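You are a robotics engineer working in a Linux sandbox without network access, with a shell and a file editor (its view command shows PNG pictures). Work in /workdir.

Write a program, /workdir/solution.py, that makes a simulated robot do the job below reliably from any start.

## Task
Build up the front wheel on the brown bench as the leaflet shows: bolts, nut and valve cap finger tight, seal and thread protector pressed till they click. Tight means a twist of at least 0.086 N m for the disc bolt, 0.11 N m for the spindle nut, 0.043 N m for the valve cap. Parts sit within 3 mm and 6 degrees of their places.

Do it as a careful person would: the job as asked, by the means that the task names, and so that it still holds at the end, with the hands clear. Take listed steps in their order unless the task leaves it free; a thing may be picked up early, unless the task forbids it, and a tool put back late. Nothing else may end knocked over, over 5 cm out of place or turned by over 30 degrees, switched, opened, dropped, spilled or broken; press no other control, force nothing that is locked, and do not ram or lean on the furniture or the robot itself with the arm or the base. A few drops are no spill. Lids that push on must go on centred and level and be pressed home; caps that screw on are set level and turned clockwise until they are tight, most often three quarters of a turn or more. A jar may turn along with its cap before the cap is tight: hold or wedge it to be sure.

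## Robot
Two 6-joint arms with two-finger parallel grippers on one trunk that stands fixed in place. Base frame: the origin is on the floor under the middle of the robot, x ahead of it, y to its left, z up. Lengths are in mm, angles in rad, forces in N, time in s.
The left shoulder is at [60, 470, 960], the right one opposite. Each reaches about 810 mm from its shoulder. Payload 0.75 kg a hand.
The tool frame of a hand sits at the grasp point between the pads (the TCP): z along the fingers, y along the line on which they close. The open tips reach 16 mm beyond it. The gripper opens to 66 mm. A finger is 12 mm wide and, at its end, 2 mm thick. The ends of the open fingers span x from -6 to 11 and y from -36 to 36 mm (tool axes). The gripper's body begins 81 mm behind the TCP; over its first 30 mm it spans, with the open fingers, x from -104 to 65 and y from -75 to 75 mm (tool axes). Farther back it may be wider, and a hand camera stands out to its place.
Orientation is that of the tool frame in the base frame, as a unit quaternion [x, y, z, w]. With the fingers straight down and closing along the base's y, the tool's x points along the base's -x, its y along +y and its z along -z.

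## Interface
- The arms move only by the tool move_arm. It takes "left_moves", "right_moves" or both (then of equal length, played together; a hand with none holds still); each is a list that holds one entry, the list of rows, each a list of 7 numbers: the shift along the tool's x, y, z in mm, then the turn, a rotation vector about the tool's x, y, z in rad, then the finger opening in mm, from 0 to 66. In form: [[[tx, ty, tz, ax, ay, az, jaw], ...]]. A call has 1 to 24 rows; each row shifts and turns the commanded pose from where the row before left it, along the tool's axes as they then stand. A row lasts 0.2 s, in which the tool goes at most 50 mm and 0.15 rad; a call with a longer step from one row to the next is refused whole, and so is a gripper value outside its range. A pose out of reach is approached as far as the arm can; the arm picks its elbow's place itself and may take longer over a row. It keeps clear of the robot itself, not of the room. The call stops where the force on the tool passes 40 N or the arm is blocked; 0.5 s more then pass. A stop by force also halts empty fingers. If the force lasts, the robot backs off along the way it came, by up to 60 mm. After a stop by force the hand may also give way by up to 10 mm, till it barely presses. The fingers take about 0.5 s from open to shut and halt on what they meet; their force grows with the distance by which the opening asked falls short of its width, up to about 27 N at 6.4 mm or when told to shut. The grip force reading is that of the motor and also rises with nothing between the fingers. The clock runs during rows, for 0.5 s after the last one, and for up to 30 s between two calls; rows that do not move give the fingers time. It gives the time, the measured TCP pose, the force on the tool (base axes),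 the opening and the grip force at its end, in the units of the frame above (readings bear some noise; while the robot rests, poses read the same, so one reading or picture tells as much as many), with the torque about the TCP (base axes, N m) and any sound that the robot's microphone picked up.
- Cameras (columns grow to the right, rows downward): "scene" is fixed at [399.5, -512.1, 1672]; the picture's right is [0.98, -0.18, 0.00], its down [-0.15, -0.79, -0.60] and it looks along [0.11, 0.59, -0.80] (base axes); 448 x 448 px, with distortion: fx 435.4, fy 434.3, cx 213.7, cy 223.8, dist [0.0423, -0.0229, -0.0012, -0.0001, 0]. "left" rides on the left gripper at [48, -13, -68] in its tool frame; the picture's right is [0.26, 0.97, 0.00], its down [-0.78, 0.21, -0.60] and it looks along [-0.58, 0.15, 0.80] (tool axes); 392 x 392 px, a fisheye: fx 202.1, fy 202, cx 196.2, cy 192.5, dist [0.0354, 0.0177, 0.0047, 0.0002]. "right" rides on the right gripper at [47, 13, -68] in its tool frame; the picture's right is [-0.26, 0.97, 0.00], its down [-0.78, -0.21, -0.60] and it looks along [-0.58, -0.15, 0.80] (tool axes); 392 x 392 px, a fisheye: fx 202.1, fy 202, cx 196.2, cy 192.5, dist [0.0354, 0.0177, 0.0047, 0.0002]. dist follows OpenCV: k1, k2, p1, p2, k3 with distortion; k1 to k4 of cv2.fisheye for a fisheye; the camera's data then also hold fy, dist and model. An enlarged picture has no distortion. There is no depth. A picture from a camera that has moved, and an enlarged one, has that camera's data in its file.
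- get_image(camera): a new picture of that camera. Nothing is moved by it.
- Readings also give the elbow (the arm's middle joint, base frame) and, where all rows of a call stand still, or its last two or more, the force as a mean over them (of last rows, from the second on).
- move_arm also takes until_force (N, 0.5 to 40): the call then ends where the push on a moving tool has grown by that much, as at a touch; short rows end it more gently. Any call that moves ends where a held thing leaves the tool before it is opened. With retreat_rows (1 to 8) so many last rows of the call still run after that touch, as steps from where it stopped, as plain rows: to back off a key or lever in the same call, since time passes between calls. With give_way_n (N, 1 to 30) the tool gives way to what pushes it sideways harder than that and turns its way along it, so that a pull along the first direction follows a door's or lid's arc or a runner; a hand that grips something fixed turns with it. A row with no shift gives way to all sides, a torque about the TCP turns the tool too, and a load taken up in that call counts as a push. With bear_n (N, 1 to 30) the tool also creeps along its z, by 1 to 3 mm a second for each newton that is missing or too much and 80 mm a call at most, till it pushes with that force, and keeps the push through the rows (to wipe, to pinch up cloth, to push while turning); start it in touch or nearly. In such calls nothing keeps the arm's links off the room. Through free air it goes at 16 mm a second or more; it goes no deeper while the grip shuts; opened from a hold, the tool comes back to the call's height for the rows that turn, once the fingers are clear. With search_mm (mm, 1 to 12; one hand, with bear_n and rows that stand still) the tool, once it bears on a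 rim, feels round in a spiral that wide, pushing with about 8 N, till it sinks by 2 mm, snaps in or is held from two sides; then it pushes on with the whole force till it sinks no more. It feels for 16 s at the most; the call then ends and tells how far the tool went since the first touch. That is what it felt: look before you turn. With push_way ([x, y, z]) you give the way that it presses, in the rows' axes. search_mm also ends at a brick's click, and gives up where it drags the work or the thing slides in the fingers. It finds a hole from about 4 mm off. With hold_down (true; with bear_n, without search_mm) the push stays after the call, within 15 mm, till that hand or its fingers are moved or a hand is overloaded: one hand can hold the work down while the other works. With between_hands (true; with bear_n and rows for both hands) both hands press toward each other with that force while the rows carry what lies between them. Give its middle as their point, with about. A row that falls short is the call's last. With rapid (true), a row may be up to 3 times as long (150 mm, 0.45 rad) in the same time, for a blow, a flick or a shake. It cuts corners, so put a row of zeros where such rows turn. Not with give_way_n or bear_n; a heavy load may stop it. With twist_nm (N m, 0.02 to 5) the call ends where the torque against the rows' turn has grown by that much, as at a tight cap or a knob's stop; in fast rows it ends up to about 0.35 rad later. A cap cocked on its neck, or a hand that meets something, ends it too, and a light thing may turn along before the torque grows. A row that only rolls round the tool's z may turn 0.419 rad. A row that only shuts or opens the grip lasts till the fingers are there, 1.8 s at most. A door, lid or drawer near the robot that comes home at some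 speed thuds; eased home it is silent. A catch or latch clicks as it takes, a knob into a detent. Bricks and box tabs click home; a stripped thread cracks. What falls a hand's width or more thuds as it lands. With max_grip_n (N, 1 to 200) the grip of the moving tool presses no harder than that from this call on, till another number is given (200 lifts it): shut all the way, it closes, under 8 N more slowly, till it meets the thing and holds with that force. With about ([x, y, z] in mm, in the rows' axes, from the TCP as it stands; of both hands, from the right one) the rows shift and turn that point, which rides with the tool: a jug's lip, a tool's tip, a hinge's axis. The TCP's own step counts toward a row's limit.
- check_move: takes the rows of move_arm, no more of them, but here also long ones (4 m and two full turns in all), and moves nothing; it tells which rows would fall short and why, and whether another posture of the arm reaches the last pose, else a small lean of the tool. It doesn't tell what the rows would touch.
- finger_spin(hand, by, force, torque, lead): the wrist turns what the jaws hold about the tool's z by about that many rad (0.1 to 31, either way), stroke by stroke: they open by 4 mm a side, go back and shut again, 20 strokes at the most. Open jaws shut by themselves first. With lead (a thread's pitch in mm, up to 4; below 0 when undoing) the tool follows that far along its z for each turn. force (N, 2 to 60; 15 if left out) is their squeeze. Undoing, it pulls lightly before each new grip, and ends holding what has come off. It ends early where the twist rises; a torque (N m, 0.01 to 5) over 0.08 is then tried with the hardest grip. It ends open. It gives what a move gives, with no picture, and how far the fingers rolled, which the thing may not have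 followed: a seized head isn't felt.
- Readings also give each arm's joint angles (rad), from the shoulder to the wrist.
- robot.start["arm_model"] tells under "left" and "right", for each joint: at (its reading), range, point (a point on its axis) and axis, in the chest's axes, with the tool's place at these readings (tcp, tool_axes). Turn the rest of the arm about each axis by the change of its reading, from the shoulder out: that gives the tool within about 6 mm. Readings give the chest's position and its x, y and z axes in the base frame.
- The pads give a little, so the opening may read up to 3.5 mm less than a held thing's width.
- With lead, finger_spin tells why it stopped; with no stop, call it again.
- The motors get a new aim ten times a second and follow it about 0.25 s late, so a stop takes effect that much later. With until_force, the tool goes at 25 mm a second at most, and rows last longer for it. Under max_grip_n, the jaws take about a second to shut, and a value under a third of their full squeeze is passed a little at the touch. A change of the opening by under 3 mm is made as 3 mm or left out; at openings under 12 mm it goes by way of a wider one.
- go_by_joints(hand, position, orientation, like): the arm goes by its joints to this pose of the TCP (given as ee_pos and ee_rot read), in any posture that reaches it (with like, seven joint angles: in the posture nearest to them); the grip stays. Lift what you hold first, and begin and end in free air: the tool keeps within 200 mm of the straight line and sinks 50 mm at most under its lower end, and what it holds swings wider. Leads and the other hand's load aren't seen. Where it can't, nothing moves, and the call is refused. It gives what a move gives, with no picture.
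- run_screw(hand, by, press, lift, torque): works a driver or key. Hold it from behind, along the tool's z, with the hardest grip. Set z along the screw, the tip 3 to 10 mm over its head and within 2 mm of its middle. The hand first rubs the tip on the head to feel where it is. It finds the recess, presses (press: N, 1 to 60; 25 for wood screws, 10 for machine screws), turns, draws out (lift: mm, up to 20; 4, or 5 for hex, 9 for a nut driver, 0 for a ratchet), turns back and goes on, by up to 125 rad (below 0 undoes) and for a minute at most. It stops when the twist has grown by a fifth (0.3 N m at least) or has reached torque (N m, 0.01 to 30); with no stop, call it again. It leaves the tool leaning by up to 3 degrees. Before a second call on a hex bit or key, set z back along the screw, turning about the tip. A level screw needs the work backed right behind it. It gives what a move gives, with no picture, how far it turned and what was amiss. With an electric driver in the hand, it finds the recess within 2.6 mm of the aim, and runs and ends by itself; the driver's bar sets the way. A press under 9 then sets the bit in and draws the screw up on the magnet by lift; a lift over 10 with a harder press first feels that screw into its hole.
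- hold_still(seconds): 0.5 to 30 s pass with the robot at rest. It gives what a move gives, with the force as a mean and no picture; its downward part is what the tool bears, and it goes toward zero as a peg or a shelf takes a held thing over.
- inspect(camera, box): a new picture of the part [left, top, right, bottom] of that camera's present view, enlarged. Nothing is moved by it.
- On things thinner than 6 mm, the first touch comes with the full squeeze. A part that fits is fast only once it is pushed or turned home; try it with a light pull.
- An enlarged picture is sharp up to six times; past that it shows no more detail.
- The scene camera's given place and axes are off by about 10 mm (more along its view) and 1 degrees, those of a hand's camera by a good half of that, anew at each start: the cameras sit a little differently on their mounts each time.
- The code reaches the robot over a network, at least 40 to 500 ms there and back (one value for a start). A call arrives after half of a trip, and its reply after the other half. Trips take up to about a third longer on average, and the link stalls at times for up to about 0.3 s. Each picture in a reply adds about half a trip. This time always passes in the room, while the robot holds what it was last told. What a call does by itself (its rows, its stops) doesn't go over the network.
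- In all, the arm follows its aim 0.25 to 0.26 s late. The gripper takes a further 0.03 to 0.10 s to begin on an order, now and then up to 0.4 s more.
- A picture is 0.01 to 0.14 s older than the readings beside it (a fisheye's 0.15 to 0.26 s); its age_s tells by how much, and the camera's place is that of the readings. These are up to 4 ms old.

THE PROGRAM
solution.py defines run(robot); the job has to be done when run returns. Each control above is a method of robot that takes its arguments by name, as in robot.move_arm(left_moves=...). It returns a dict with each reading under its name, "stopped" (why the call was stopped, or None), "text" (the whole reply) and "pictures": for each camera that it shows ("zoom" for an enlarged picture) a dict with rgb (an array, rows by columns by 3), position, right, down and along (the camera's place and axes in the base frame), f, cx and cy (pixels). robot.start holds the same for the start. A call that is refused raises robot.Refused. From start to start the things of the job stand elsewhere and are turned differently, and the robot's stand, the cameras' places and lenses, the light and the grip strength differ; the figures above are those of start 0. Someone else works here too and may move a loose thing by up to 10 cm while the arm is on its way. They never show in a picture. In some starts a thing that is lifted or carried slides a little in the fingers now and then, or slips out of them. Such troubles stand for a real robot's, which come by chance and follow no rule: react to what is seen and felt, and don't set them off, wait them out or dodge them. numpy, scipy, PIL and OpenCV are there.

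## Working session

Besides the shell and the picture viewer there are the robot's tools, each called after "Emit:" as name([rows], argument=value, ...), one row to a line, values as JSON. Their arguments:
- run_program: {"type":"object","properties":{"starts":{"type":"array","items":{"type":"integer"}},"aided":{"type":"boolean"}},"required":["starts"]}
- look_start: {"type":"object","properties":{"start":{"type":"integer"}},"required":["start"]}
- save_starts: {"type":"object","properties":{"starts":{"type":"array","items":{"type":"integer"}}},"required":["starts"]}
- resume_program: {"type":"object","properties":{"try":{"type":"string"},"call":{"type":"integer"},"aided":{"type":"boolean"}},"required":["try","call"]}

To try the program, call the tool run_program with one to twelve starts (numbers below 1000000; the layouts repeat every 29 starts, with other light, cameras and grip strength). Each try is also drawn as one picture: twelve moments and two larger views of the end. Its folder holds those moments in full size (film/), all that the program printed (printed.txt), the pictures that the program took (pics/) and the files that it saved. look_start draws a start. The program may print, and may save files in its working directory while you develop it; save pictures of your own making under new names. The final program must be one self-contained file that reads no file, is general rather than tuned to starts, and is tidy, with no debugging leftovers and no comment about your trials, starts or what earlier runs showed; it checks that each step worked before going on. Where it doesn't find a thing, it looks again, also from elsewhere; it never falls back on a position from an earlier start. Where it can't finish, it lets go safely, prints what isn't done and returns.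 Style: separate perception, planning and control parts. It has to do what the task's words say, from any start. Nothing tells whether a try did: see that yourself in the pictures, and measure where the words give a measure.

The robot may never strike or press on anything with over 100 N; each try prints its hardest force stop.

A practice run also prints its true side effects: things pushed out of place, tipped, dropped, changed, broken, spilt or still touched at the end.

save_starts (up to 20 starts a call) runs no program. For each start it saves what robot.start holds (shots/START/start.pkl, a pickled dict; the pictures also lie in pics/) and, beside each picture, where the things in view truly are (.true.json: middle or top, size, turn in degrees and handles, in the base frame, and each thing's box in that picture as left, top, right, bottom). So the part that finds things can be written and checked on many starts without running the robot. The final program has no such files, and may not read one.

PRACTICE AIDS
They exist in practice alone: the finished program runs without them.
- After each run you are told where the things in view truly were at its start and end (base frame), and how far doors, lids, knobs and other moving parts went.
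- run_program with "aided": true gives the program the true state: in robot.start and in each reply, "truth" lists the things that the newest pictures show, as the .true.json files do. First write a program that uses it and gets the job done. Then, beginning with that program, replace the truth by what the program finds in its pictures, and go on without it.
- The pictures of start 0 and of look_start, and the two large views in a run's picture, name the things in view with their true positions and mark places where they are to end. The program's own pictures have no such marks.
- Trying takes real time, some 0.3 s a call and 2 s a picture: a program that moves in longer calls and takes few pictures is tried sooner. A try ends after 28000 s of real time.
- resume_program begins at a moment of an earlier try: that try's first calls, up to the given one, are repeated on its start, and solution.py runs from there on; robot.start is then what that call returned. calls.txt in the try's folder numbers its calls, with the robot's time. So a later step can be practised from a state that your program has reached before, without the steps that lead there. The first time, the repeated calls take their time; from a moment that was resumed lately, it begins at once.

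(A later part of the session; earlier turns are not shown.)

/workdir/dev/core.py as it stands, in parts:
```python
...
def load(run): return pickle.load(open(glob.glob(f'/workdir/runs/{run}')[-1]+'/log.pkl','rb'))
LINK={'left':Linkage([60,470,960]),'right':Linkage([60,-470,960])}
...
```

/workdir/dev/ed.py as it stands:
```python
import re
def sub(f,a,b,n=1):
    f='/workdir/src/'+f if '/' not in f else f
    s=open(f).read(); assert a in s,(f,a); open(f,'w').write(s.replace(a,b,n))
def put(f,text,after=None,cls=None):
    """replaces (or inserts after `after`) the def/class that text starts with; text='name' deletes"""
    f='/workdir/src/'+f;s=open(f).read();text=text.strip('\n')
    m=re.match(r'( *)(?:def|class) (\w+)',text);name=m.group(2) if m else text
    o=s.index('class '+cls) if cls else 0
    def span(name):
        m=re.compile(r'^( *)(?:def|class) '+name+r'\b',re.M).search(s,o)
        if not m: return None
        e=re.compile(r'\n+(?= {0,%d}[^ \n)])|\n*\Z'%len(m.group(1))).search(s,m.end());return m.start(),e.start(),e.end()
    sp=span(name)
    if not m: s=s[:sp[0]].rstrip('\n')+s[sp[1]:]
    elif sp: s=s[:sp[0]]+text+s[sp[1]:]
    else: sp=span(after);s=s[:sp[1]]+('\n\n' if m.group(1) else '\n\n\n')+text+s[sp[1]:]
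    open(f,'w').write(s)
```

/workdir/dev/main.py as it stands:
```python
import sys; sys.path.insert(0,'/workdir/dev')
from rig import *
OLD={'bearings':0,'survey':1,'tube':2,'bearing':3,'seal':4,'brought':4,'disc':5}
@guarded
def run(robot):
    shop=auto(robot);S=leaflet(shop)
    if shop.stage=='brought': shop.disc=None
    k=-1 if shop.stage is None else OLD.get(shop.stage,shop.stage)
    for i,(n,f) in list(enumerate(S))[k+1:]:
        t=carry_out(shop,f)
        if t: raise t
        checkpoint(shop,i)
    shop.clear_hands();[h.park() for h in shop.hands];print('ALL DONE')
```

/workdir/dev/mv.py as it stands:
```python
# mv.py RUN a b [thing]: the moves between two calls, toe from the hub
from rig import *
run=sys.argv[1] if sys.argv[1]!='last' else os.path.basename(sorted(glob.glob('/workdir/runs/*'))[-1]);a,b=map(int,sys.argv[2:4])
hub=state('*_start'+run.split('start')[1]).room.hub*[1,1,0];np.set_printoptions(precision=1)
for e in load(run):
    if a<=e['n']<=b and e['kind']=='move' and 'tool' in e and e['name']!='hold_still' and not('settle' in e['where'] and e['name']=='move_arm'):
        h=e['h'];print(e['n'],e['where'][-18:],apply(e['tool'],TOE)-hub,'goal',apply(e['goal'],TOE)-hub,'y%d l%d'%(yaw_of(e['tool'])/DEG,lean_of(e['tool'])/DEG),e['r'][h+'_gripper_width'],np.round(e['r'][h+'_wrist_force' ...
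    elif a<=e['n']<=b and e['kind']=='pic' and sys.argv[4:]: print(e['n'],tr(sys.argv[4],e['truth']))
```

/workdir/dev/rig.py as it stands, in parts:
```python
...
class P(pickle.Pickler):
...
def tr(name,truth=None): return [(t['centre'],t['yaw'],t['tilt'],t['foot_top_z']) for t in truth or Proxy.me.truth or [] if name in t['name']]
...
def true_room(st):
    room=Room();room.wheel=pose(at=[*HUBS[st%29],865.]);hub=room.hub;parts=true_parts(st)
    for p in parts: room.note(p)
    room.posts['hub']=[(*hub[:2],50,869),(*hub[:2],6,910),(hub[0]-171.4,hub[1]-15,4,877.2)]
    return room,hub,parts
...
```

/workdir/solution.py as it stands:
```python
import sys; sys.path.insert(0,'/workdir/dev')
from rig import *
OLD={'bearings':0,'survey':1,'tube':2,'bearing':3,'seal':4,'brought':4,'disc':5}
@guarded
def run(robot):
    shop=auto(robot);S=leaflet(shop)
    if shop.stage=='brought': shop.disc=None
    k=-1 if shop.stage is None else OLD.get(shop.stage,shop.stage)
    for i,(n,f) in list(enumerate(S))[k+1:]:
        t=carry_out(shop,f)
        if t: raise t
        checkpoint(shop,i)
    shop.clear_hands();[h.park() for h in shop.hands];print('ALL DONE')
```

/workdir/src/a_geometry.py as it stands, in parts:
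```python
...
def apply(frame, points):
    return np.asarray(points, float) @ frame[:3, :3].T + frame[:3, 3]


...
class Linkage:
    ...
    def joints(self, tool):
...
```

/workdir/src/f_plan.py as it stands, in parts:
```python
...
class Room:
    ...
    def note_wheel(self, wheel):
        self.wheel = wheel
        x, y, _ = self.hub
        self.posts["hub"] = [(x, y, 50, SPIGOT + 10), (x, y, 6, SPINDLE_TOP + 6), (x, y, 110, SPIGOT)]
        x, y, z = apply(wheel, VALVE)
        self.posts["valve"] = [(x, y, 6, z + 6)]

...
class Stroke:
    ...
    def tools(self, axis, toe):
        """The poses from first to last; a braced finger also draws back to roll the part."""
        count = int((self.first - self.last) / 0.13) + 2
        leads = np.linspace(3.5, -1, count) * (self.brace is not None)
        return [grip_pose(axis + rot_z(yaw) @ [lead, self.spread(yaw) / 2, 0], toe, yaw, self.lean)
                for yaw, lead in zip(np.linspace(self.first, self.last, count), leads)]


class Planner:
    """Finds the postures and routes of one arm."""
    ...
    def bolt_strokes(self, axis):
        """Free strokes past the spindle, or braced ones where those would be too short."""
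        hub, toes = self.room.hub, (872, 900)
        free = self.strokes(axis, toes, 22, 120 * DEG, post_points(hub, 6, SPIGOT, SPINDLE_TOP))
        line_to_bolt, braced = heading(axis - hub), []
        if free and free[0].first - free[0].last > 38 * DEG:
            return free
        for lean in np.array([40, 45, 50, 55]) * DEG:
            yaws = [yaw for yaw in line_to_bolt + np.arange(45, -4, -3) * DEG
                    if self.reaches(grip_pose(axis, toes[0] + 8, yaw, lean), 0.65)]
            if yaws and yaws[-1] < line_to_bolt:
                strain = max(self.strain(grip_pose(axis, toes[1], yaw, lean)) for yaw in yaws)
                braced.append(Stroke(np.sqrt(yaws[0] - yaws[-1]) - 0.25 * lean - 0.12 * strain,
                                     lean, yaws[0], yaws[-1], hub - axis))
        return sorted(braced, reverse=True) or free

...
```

```bash
cd /workdir/dev && python3 - <<'EOF'
from ed import *
sub('f_plan.py','yaw, lean), 0.65)]','yaw, lean), 0.55)]')
from rig import *
for st in (3,17,0):
    room,hub,parts=true_room(st);room.note_wheel(room.wheel);P=Planner(LINK['left'],room)
    s=P.bolt_strokes(room.hub+BOLT_HOLES[0])[0];print(s,[LINK['left'].joints(t)[1:3] for t in s.tools(room.hub+BOLT_HOLES[0],875)[::2]])
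EOF
sed -i 's/    for i,(n,f) in list(enumerate(S))\[k+1:\]:/    for i,(n,f) in list(enumerate(S))[k+1:int(open("\/workdir\/dev\/upto").read())+1]:/' main.py; echo 6 > upto; cp main.py ../solution.py
```

```text
Stroke(merit=np.float64(0.4757373483296628), lean=np.float64(0.9599310885968813), first=np.float64(0.0), last=np.float64(-0.8377580409572781), brace=array([-28.,  28.,   0.])) [array([1.  , 0.78]), array([0.92, 0.94]), array([0.89, 1.01]), array([0.9 , 0.99])]
Stroke(merit=np.float64(0.5265297719565996), lean=np.float64(0.9599310885968813), first=np.float64(0.0), last=np.float64(-0.8377580409572781), brace=array([-28.,  28.,   0.])) [array([0.94, 0.89]), array([0.9 , 0.99]), array([0.9 , 0.99]), array([0.94, 0.9 ])]
Stroke(merit=np.float64(0.38238546116532596), lean=np.float64(0.9599310885968813), first=np.float64(-0.05235987755982985), last=np.float64(-0.8377580409572781), brace=array([-28.,  28.,   0.])) [array([1.07, 0.65]), array([1.  , 0.79]), array([0.99, 0.81]), array([1.03, 0.73])]
```

Emit:
resume_program(try="056_start11", call=553, aided=true)

```text
start 11: the program ran to its end; ended at 2405 s after 1219 calls; force stops 5, the hardest at 42 N; side effects: fw wheel was pushed out of place; picture: runs/059_start11/film.png
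truly, at the start (base frame, mm): long distance tube middle [635.0, -215.0, 770.0], turned 125.0 degrees; ball bearing middle [292.0, -279.0, 746.0], turned 17.0 degrees; brake disc middle [521.0, 628.0, 758.0], turned -65.0 degrees; short collar middle [297.0, -214.0, 751.0], turned -90.0 degrees; spindle washer middle [411.0, -122.0, 755.0], turned -90.0 degrees; dust seal middle [353.0, -149.0, 744.0], turned -101.0 degrees; disc bolt middle [355.0, -269.0, 758.0], turned -92.0 degrees; disc bolt middle [395.0, -271.0, 758.0], turned -92.0 degrees; disc bolt middle [435.0, -272.0, 758.0], turned -92.0 degrees; disc bolt middle [475.0, -274.0, 758.0], turned -92.0 degrees; spindle nut middle [328.0, -27.0, 745.0], turned -109.0 degrees; thread protector middle [335.0, 341.0, 748.0], turned -82.0 degrees; valve cap middle [309.0, 24.0, 748.0], turned -85.0 degrees; bolt block middle [415.0, -271.0, 750.0], turned -92.0 degrees; washer peg middle [411.0, -122.0, 749.0], turned -90.0 degrees; red lead middle [379.0, -450.0, 743.0]
truly, at the end (base frame, mm): ball bearing middle [662.0, 239.0, 856.0], turned 8.0 degrees; brake disc middle [661.0, 238.0, 867.0], turned 136.0 degrees; short collar middle [298.0, -213.0, 751.0], turned -90.0 degrees; spindle washer middle [411.0, -122.0, 755.0], turned -90.0 degrees; dust seal middle [662.0, 239.0, 866.0], turned -92.0 degrees; disc bolt middle [355.0, -270.0, 758.0], turned -92.0 degrees; disc bolt middle [662.0, 199.0, 871.0], turned 62.0 degrees; disc bolt middle [435.0, -272.0, 758.0], turned -92.0 degrees; disc bolt middle [475.0, -274.0, 758.0], turned -92.0 degrees; spindle nut middle [328.0, -27.0, 745.0], turned -109.0 degrees; thread protector middle [335.0, 341.0, 748.0], turned -82.0 degrees; valve cap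 middle [309.0, 24.0, 748.0], turned -85.0 degrees; bench wheel middle [662.0, 239.0, 826.0], turned -136.0 degrees; leaflet middle [844.0, 180.0, 1033.0], turned -90.0 degrees; red lead middle [379.0, -450.0, 743.0]; green lead middle [379.0, -549.0, 743.0]
[570 703s] TROUBLE the left arm was stopped on its way: stopped in row 13 (left hand): the held thing left the tool; the commanded pose is now the measured one @travel<bring<fit
[668 832s] TROUBLE something stops the left hand @settle<bring<fit
5@764 [1772 2405s] TROUBLE the disc bolt doesn't come tight @screw<fit_bolt
[1772 2405s] say:112 < carry_out:31 < run:10 RuntimeError('dev stop')
```

```bash
cd /workdir/dev; cut -c1-150 ../runs/059_start11/said.txt | head -52; grep height ../runs/059_start11/said.txt | cut -c1-150
```

```text
[556 676s] wheel [-0.29  0.61  0.  ] 0.15 0.94
[556 676s] plan 157.50 -1 20.00 (np.float64(14.0), array([0., 6., 0.]), np.float64(2.0017560205251756))
[569 702s] >> carry_out/fit/bring/travel stopped in row 13 (left hand): the held thing left the tool; the commanded pose  
[570 703s] TROUBLE the left arm was stopped on its way: stopped in row 13 (left hand): the held thing left the tool; the commanded pose is now the mea
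[633 783s] wheel [0.03 0.57 0.  ] 0.15 0.91
[633 783s] plan 157.50 -1 20.00 (np.float64(14.0), array([0., 6., 0.]), np.float64(1.986167057845747))
[658 822s] over 23.70 
[662 826s] >> carry_out/fit/bring/settle stopped in row 1 (left hand): the force on the tool passed its limit at 40 N (th 
[665 829s] >> carry_out/fit/bring/settle stopped in row 1 (left hand): the force on the tool passed its limit at 40 N (th 
[667 831s] >> carry_out/fit/bring/settle/move stopped in row 3 (left hand): the force on the tool passed its limit at 40 N (th 
[668 832s] TROUBLE something stops the left hand @settle<bring<fit
[681 845s] disc [-1.92 12.35  3.61 -5.59 -1.21 -7.63]
[709 875s] disc [ 3.22  3.72  3.94 -3.3   3.52  0.49]
[737 903s] spindle [-0.2   0.42  0.  ] 0.83 [-1.11  0.03  0.14]
[737 903s] disc [-0.82 -0.41  0.    0.14 -0.07  1.14]
[763 928s] spindle [0.1  0.65 0.  ] 0.85 [0.84 0.46 0.29]
[763 928s] disc [ 0.94 -0.28 -0.    0.17 -0.06  0.08]
[764 930s] cp 5
[768 933s] wheel [0.14 0.68 0.  ] -0.03 0.86
[794 967s] hold disc bolt 10.80 [-1.84 -0.49 -1.61 -0.07  4.06  0.59]
[800 974s] put disc bolt [ 0.83  1.   -0.94]
[819 1002s] fetched disc bolt 44.98
[822 1009s] hold disc bolt 10.80 [ 0.11 -0.17 -0.12  0.11  0.58  0.01]
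[827 1013s] try [0. 0. 0.] [-0.1  -0.3  -3.55]
[830 1016s] hold disc bolt 10.80 [-0.   -0.02 -0.08  0.02  0.04  0.13]
[830 1016s] in [ 1.02  0.07 -7.37]
[833 1021s] stroke 45.00 0.87 -47.13 [-28.42  27.57  -3.49]
[837 1026s] height disc bolt 861.36 [  1.75   1.16 860.21] 15.96 1.00 1.00 [(862.0, -46.0)]
[841 1036s] grip 35.10 [ 0.04  0.99 -0.96]
[842 1038s]   end 10.80 [-0.95  2.45 -1.98] -47.23 [-19.6   8.6   3.6] 0.02
[847 1048s] grip 34.80 [ 0.46  1.07 -0.44]
[848 1050s]   end 10.80 [-1.09  2.66 -1.32] -47.49 [-19.9   8.3   3.8] 0.03
[851 1059s] grip 35.10 [-0.21  1.05  0.09]
[852 1061s]   end 10.80 [-1.41  2.87 -0.69] -47.10 [-19.5   9.6   5. ] 0.03
[855 1070s] grip 35.10 [ 0.22  0.9  -0.37]
[856 1072s]   end 10.80 [-0.9   2.01 -1.04] -47.50 [-18.2   7.6   4.4] 0.05
[859 1080s] grip 34.80 [0.36 1.22 0.21]
[860 1082s]   end 10.80 [-1.45  2.86 -0.65] -47.22 [-19.1   8.9   4.4] 0.02
[863 1091s] grip 35.10 [-0.52  0.9   0.52]
[864 1093s]   end 10.80 [-1.27  2.9  -0.61] -47.47 [-22.1  10.    6. ] 0.05
[867 1102s] grip 34.80 [ 0.4   0.85 -0.48]
[868 1104s]   end 10.80 [-1.5   2.89 -1.73] -47.58 [-20.6   9.5   5.2] 0.02
[871 1113s] grip 35.10 [ 0.05  0.88 -0.45]
[872 1115s]   end 10.80 [-1.75  3.28 -1.77] -47.26 [-21.1   9.6   4.6] 0.02
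[877 1120s] height disc bolt 860.23 [  1.23   1.15 859.22] 10.60 0.96 1.00 [(860.0, -168.0)]
[881 1129s] grip 34.80 [ 0.34  0.92 -0.62]
[882 1132s]   end 10.80 [-1.1   2.37 -1.47] -47.20 [-19.4   9.    4.3] 0.05
[887 1142s] grip 35.10 [-0.32  1.1  -1.1 ]
[888 1144s]   end 10.80 [-1.47  2.81 -2.15] -47.28 [-20.    9.    4.4] 0.04
[891 1153s] grip 35.10 [0.21 1.12 0.2 ]
[892 1155s]   end 10.80 [-0.67  2.08 -0.25] -47.28 [-18.8   8.2   5. ] 0.07
[895 1159s] grip 1.20 [ 8.63 17.86  1.65]
[837 1026s] height disc bolt 861.36 [  1.75   1.16 860.21] 15.96 1.00 1.00 [(862.0, -46.0)]
[877 1120s] height disc bolt 860.23 [  1.23   1.15 859.22] 10.60 0.96 1.00 [(860.0, -168.0)]
[919 1206s] height disc bolt 859.78 [  1.44   1.11 858.83] 11.82 0.98 1.00 [(860.0, 71.0)]
[963 1302s] height disc bolt 858.21 [  1.25   0.89 857.33] 11.89 1.00 1.00 [(858.0, 11.0)]
[1051 1407s] height disc bolt 854.15 [ -0.78   0.53 854.76] 10.98 0.25 1.00 [(859.0, 62.0)]
[1097 1470s] height disc bolt 854.40 [ -1.61   0.01 855.66] 19.29 0.25 1.00 [(859.0, 62.0)]
[1141 1531s] height disc bolt 854.47 [ -1.54   0.22 855.65] 5.68 0.25 1.00 [(859.0, 62.0)]
[1189 1597s] height disc bolt 854.44 [ -0.47   0.37 854.82] 26.94 0.26 1.00 [(859.0, 62.0)]
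[1231 1657s] height disc bolt 854.44 [ -0.36   0.31 854.74] 26.82 0.25 1.00 [(859.0, 62.0)]
[1275 1718s] height disc bolt 854.07 [  0.59   0.54 853.66] 27.12 0.25 1.00 [(859.0, 62.0)]
[1319 1779s] height disc bolt 855.06 [ -0.72   0.21 855.6 ] 9.34 0.25 1.00 [(859.0, 62.0)]
[1361 1838s] height disc bolt 855.05 [ -1.21   0.16 856.  ] 19.19 0.27 1.00 [(859.0, 62.0)]
[1407 1902s] height disc bolt 854.63 [ -0.58   0.3  855.08] 11.08 0.25 1.00 [(859.0, 62.0)]
[1449 1961s] height disc bolt 854.60 [  0.55   0.34 854.21] 25.42 0.23 1.00 [(859.0, 62.0)]
[1491 2021s] height disc bolt 854.32 [ -1.2    0.2  855.23] -31.34 0.25 1.00 [(859.0, 62.0)]
[1535 2083s] height disc bolt 854.81 [ -0.04   0.15 854.88] -31.01 0.25 1.00 [(859.0, 62.0)]
[1581 2146s] height disc bolt 854.70 [ -0.55   0.04 855.14] 19.19 0.25 1.00 [(859.0, 62.0)]
[1629 2212s] height disc bolt 854.57 [ -0.2    0.17 854.76] 27.73 0.26 1.00 [(859.0, 62.0)]
[1677 2277s] height disc bolt 854.51 [  0.29   0.32 854.32] 26.86 0.25 1.00 [(859.0, 62.0)]
[1719 2337s] height disc bolt 855.08 [ -0.56  -0.22 855.54] 16.92 0.27 1.00 [(859.0, 62.0)]
```

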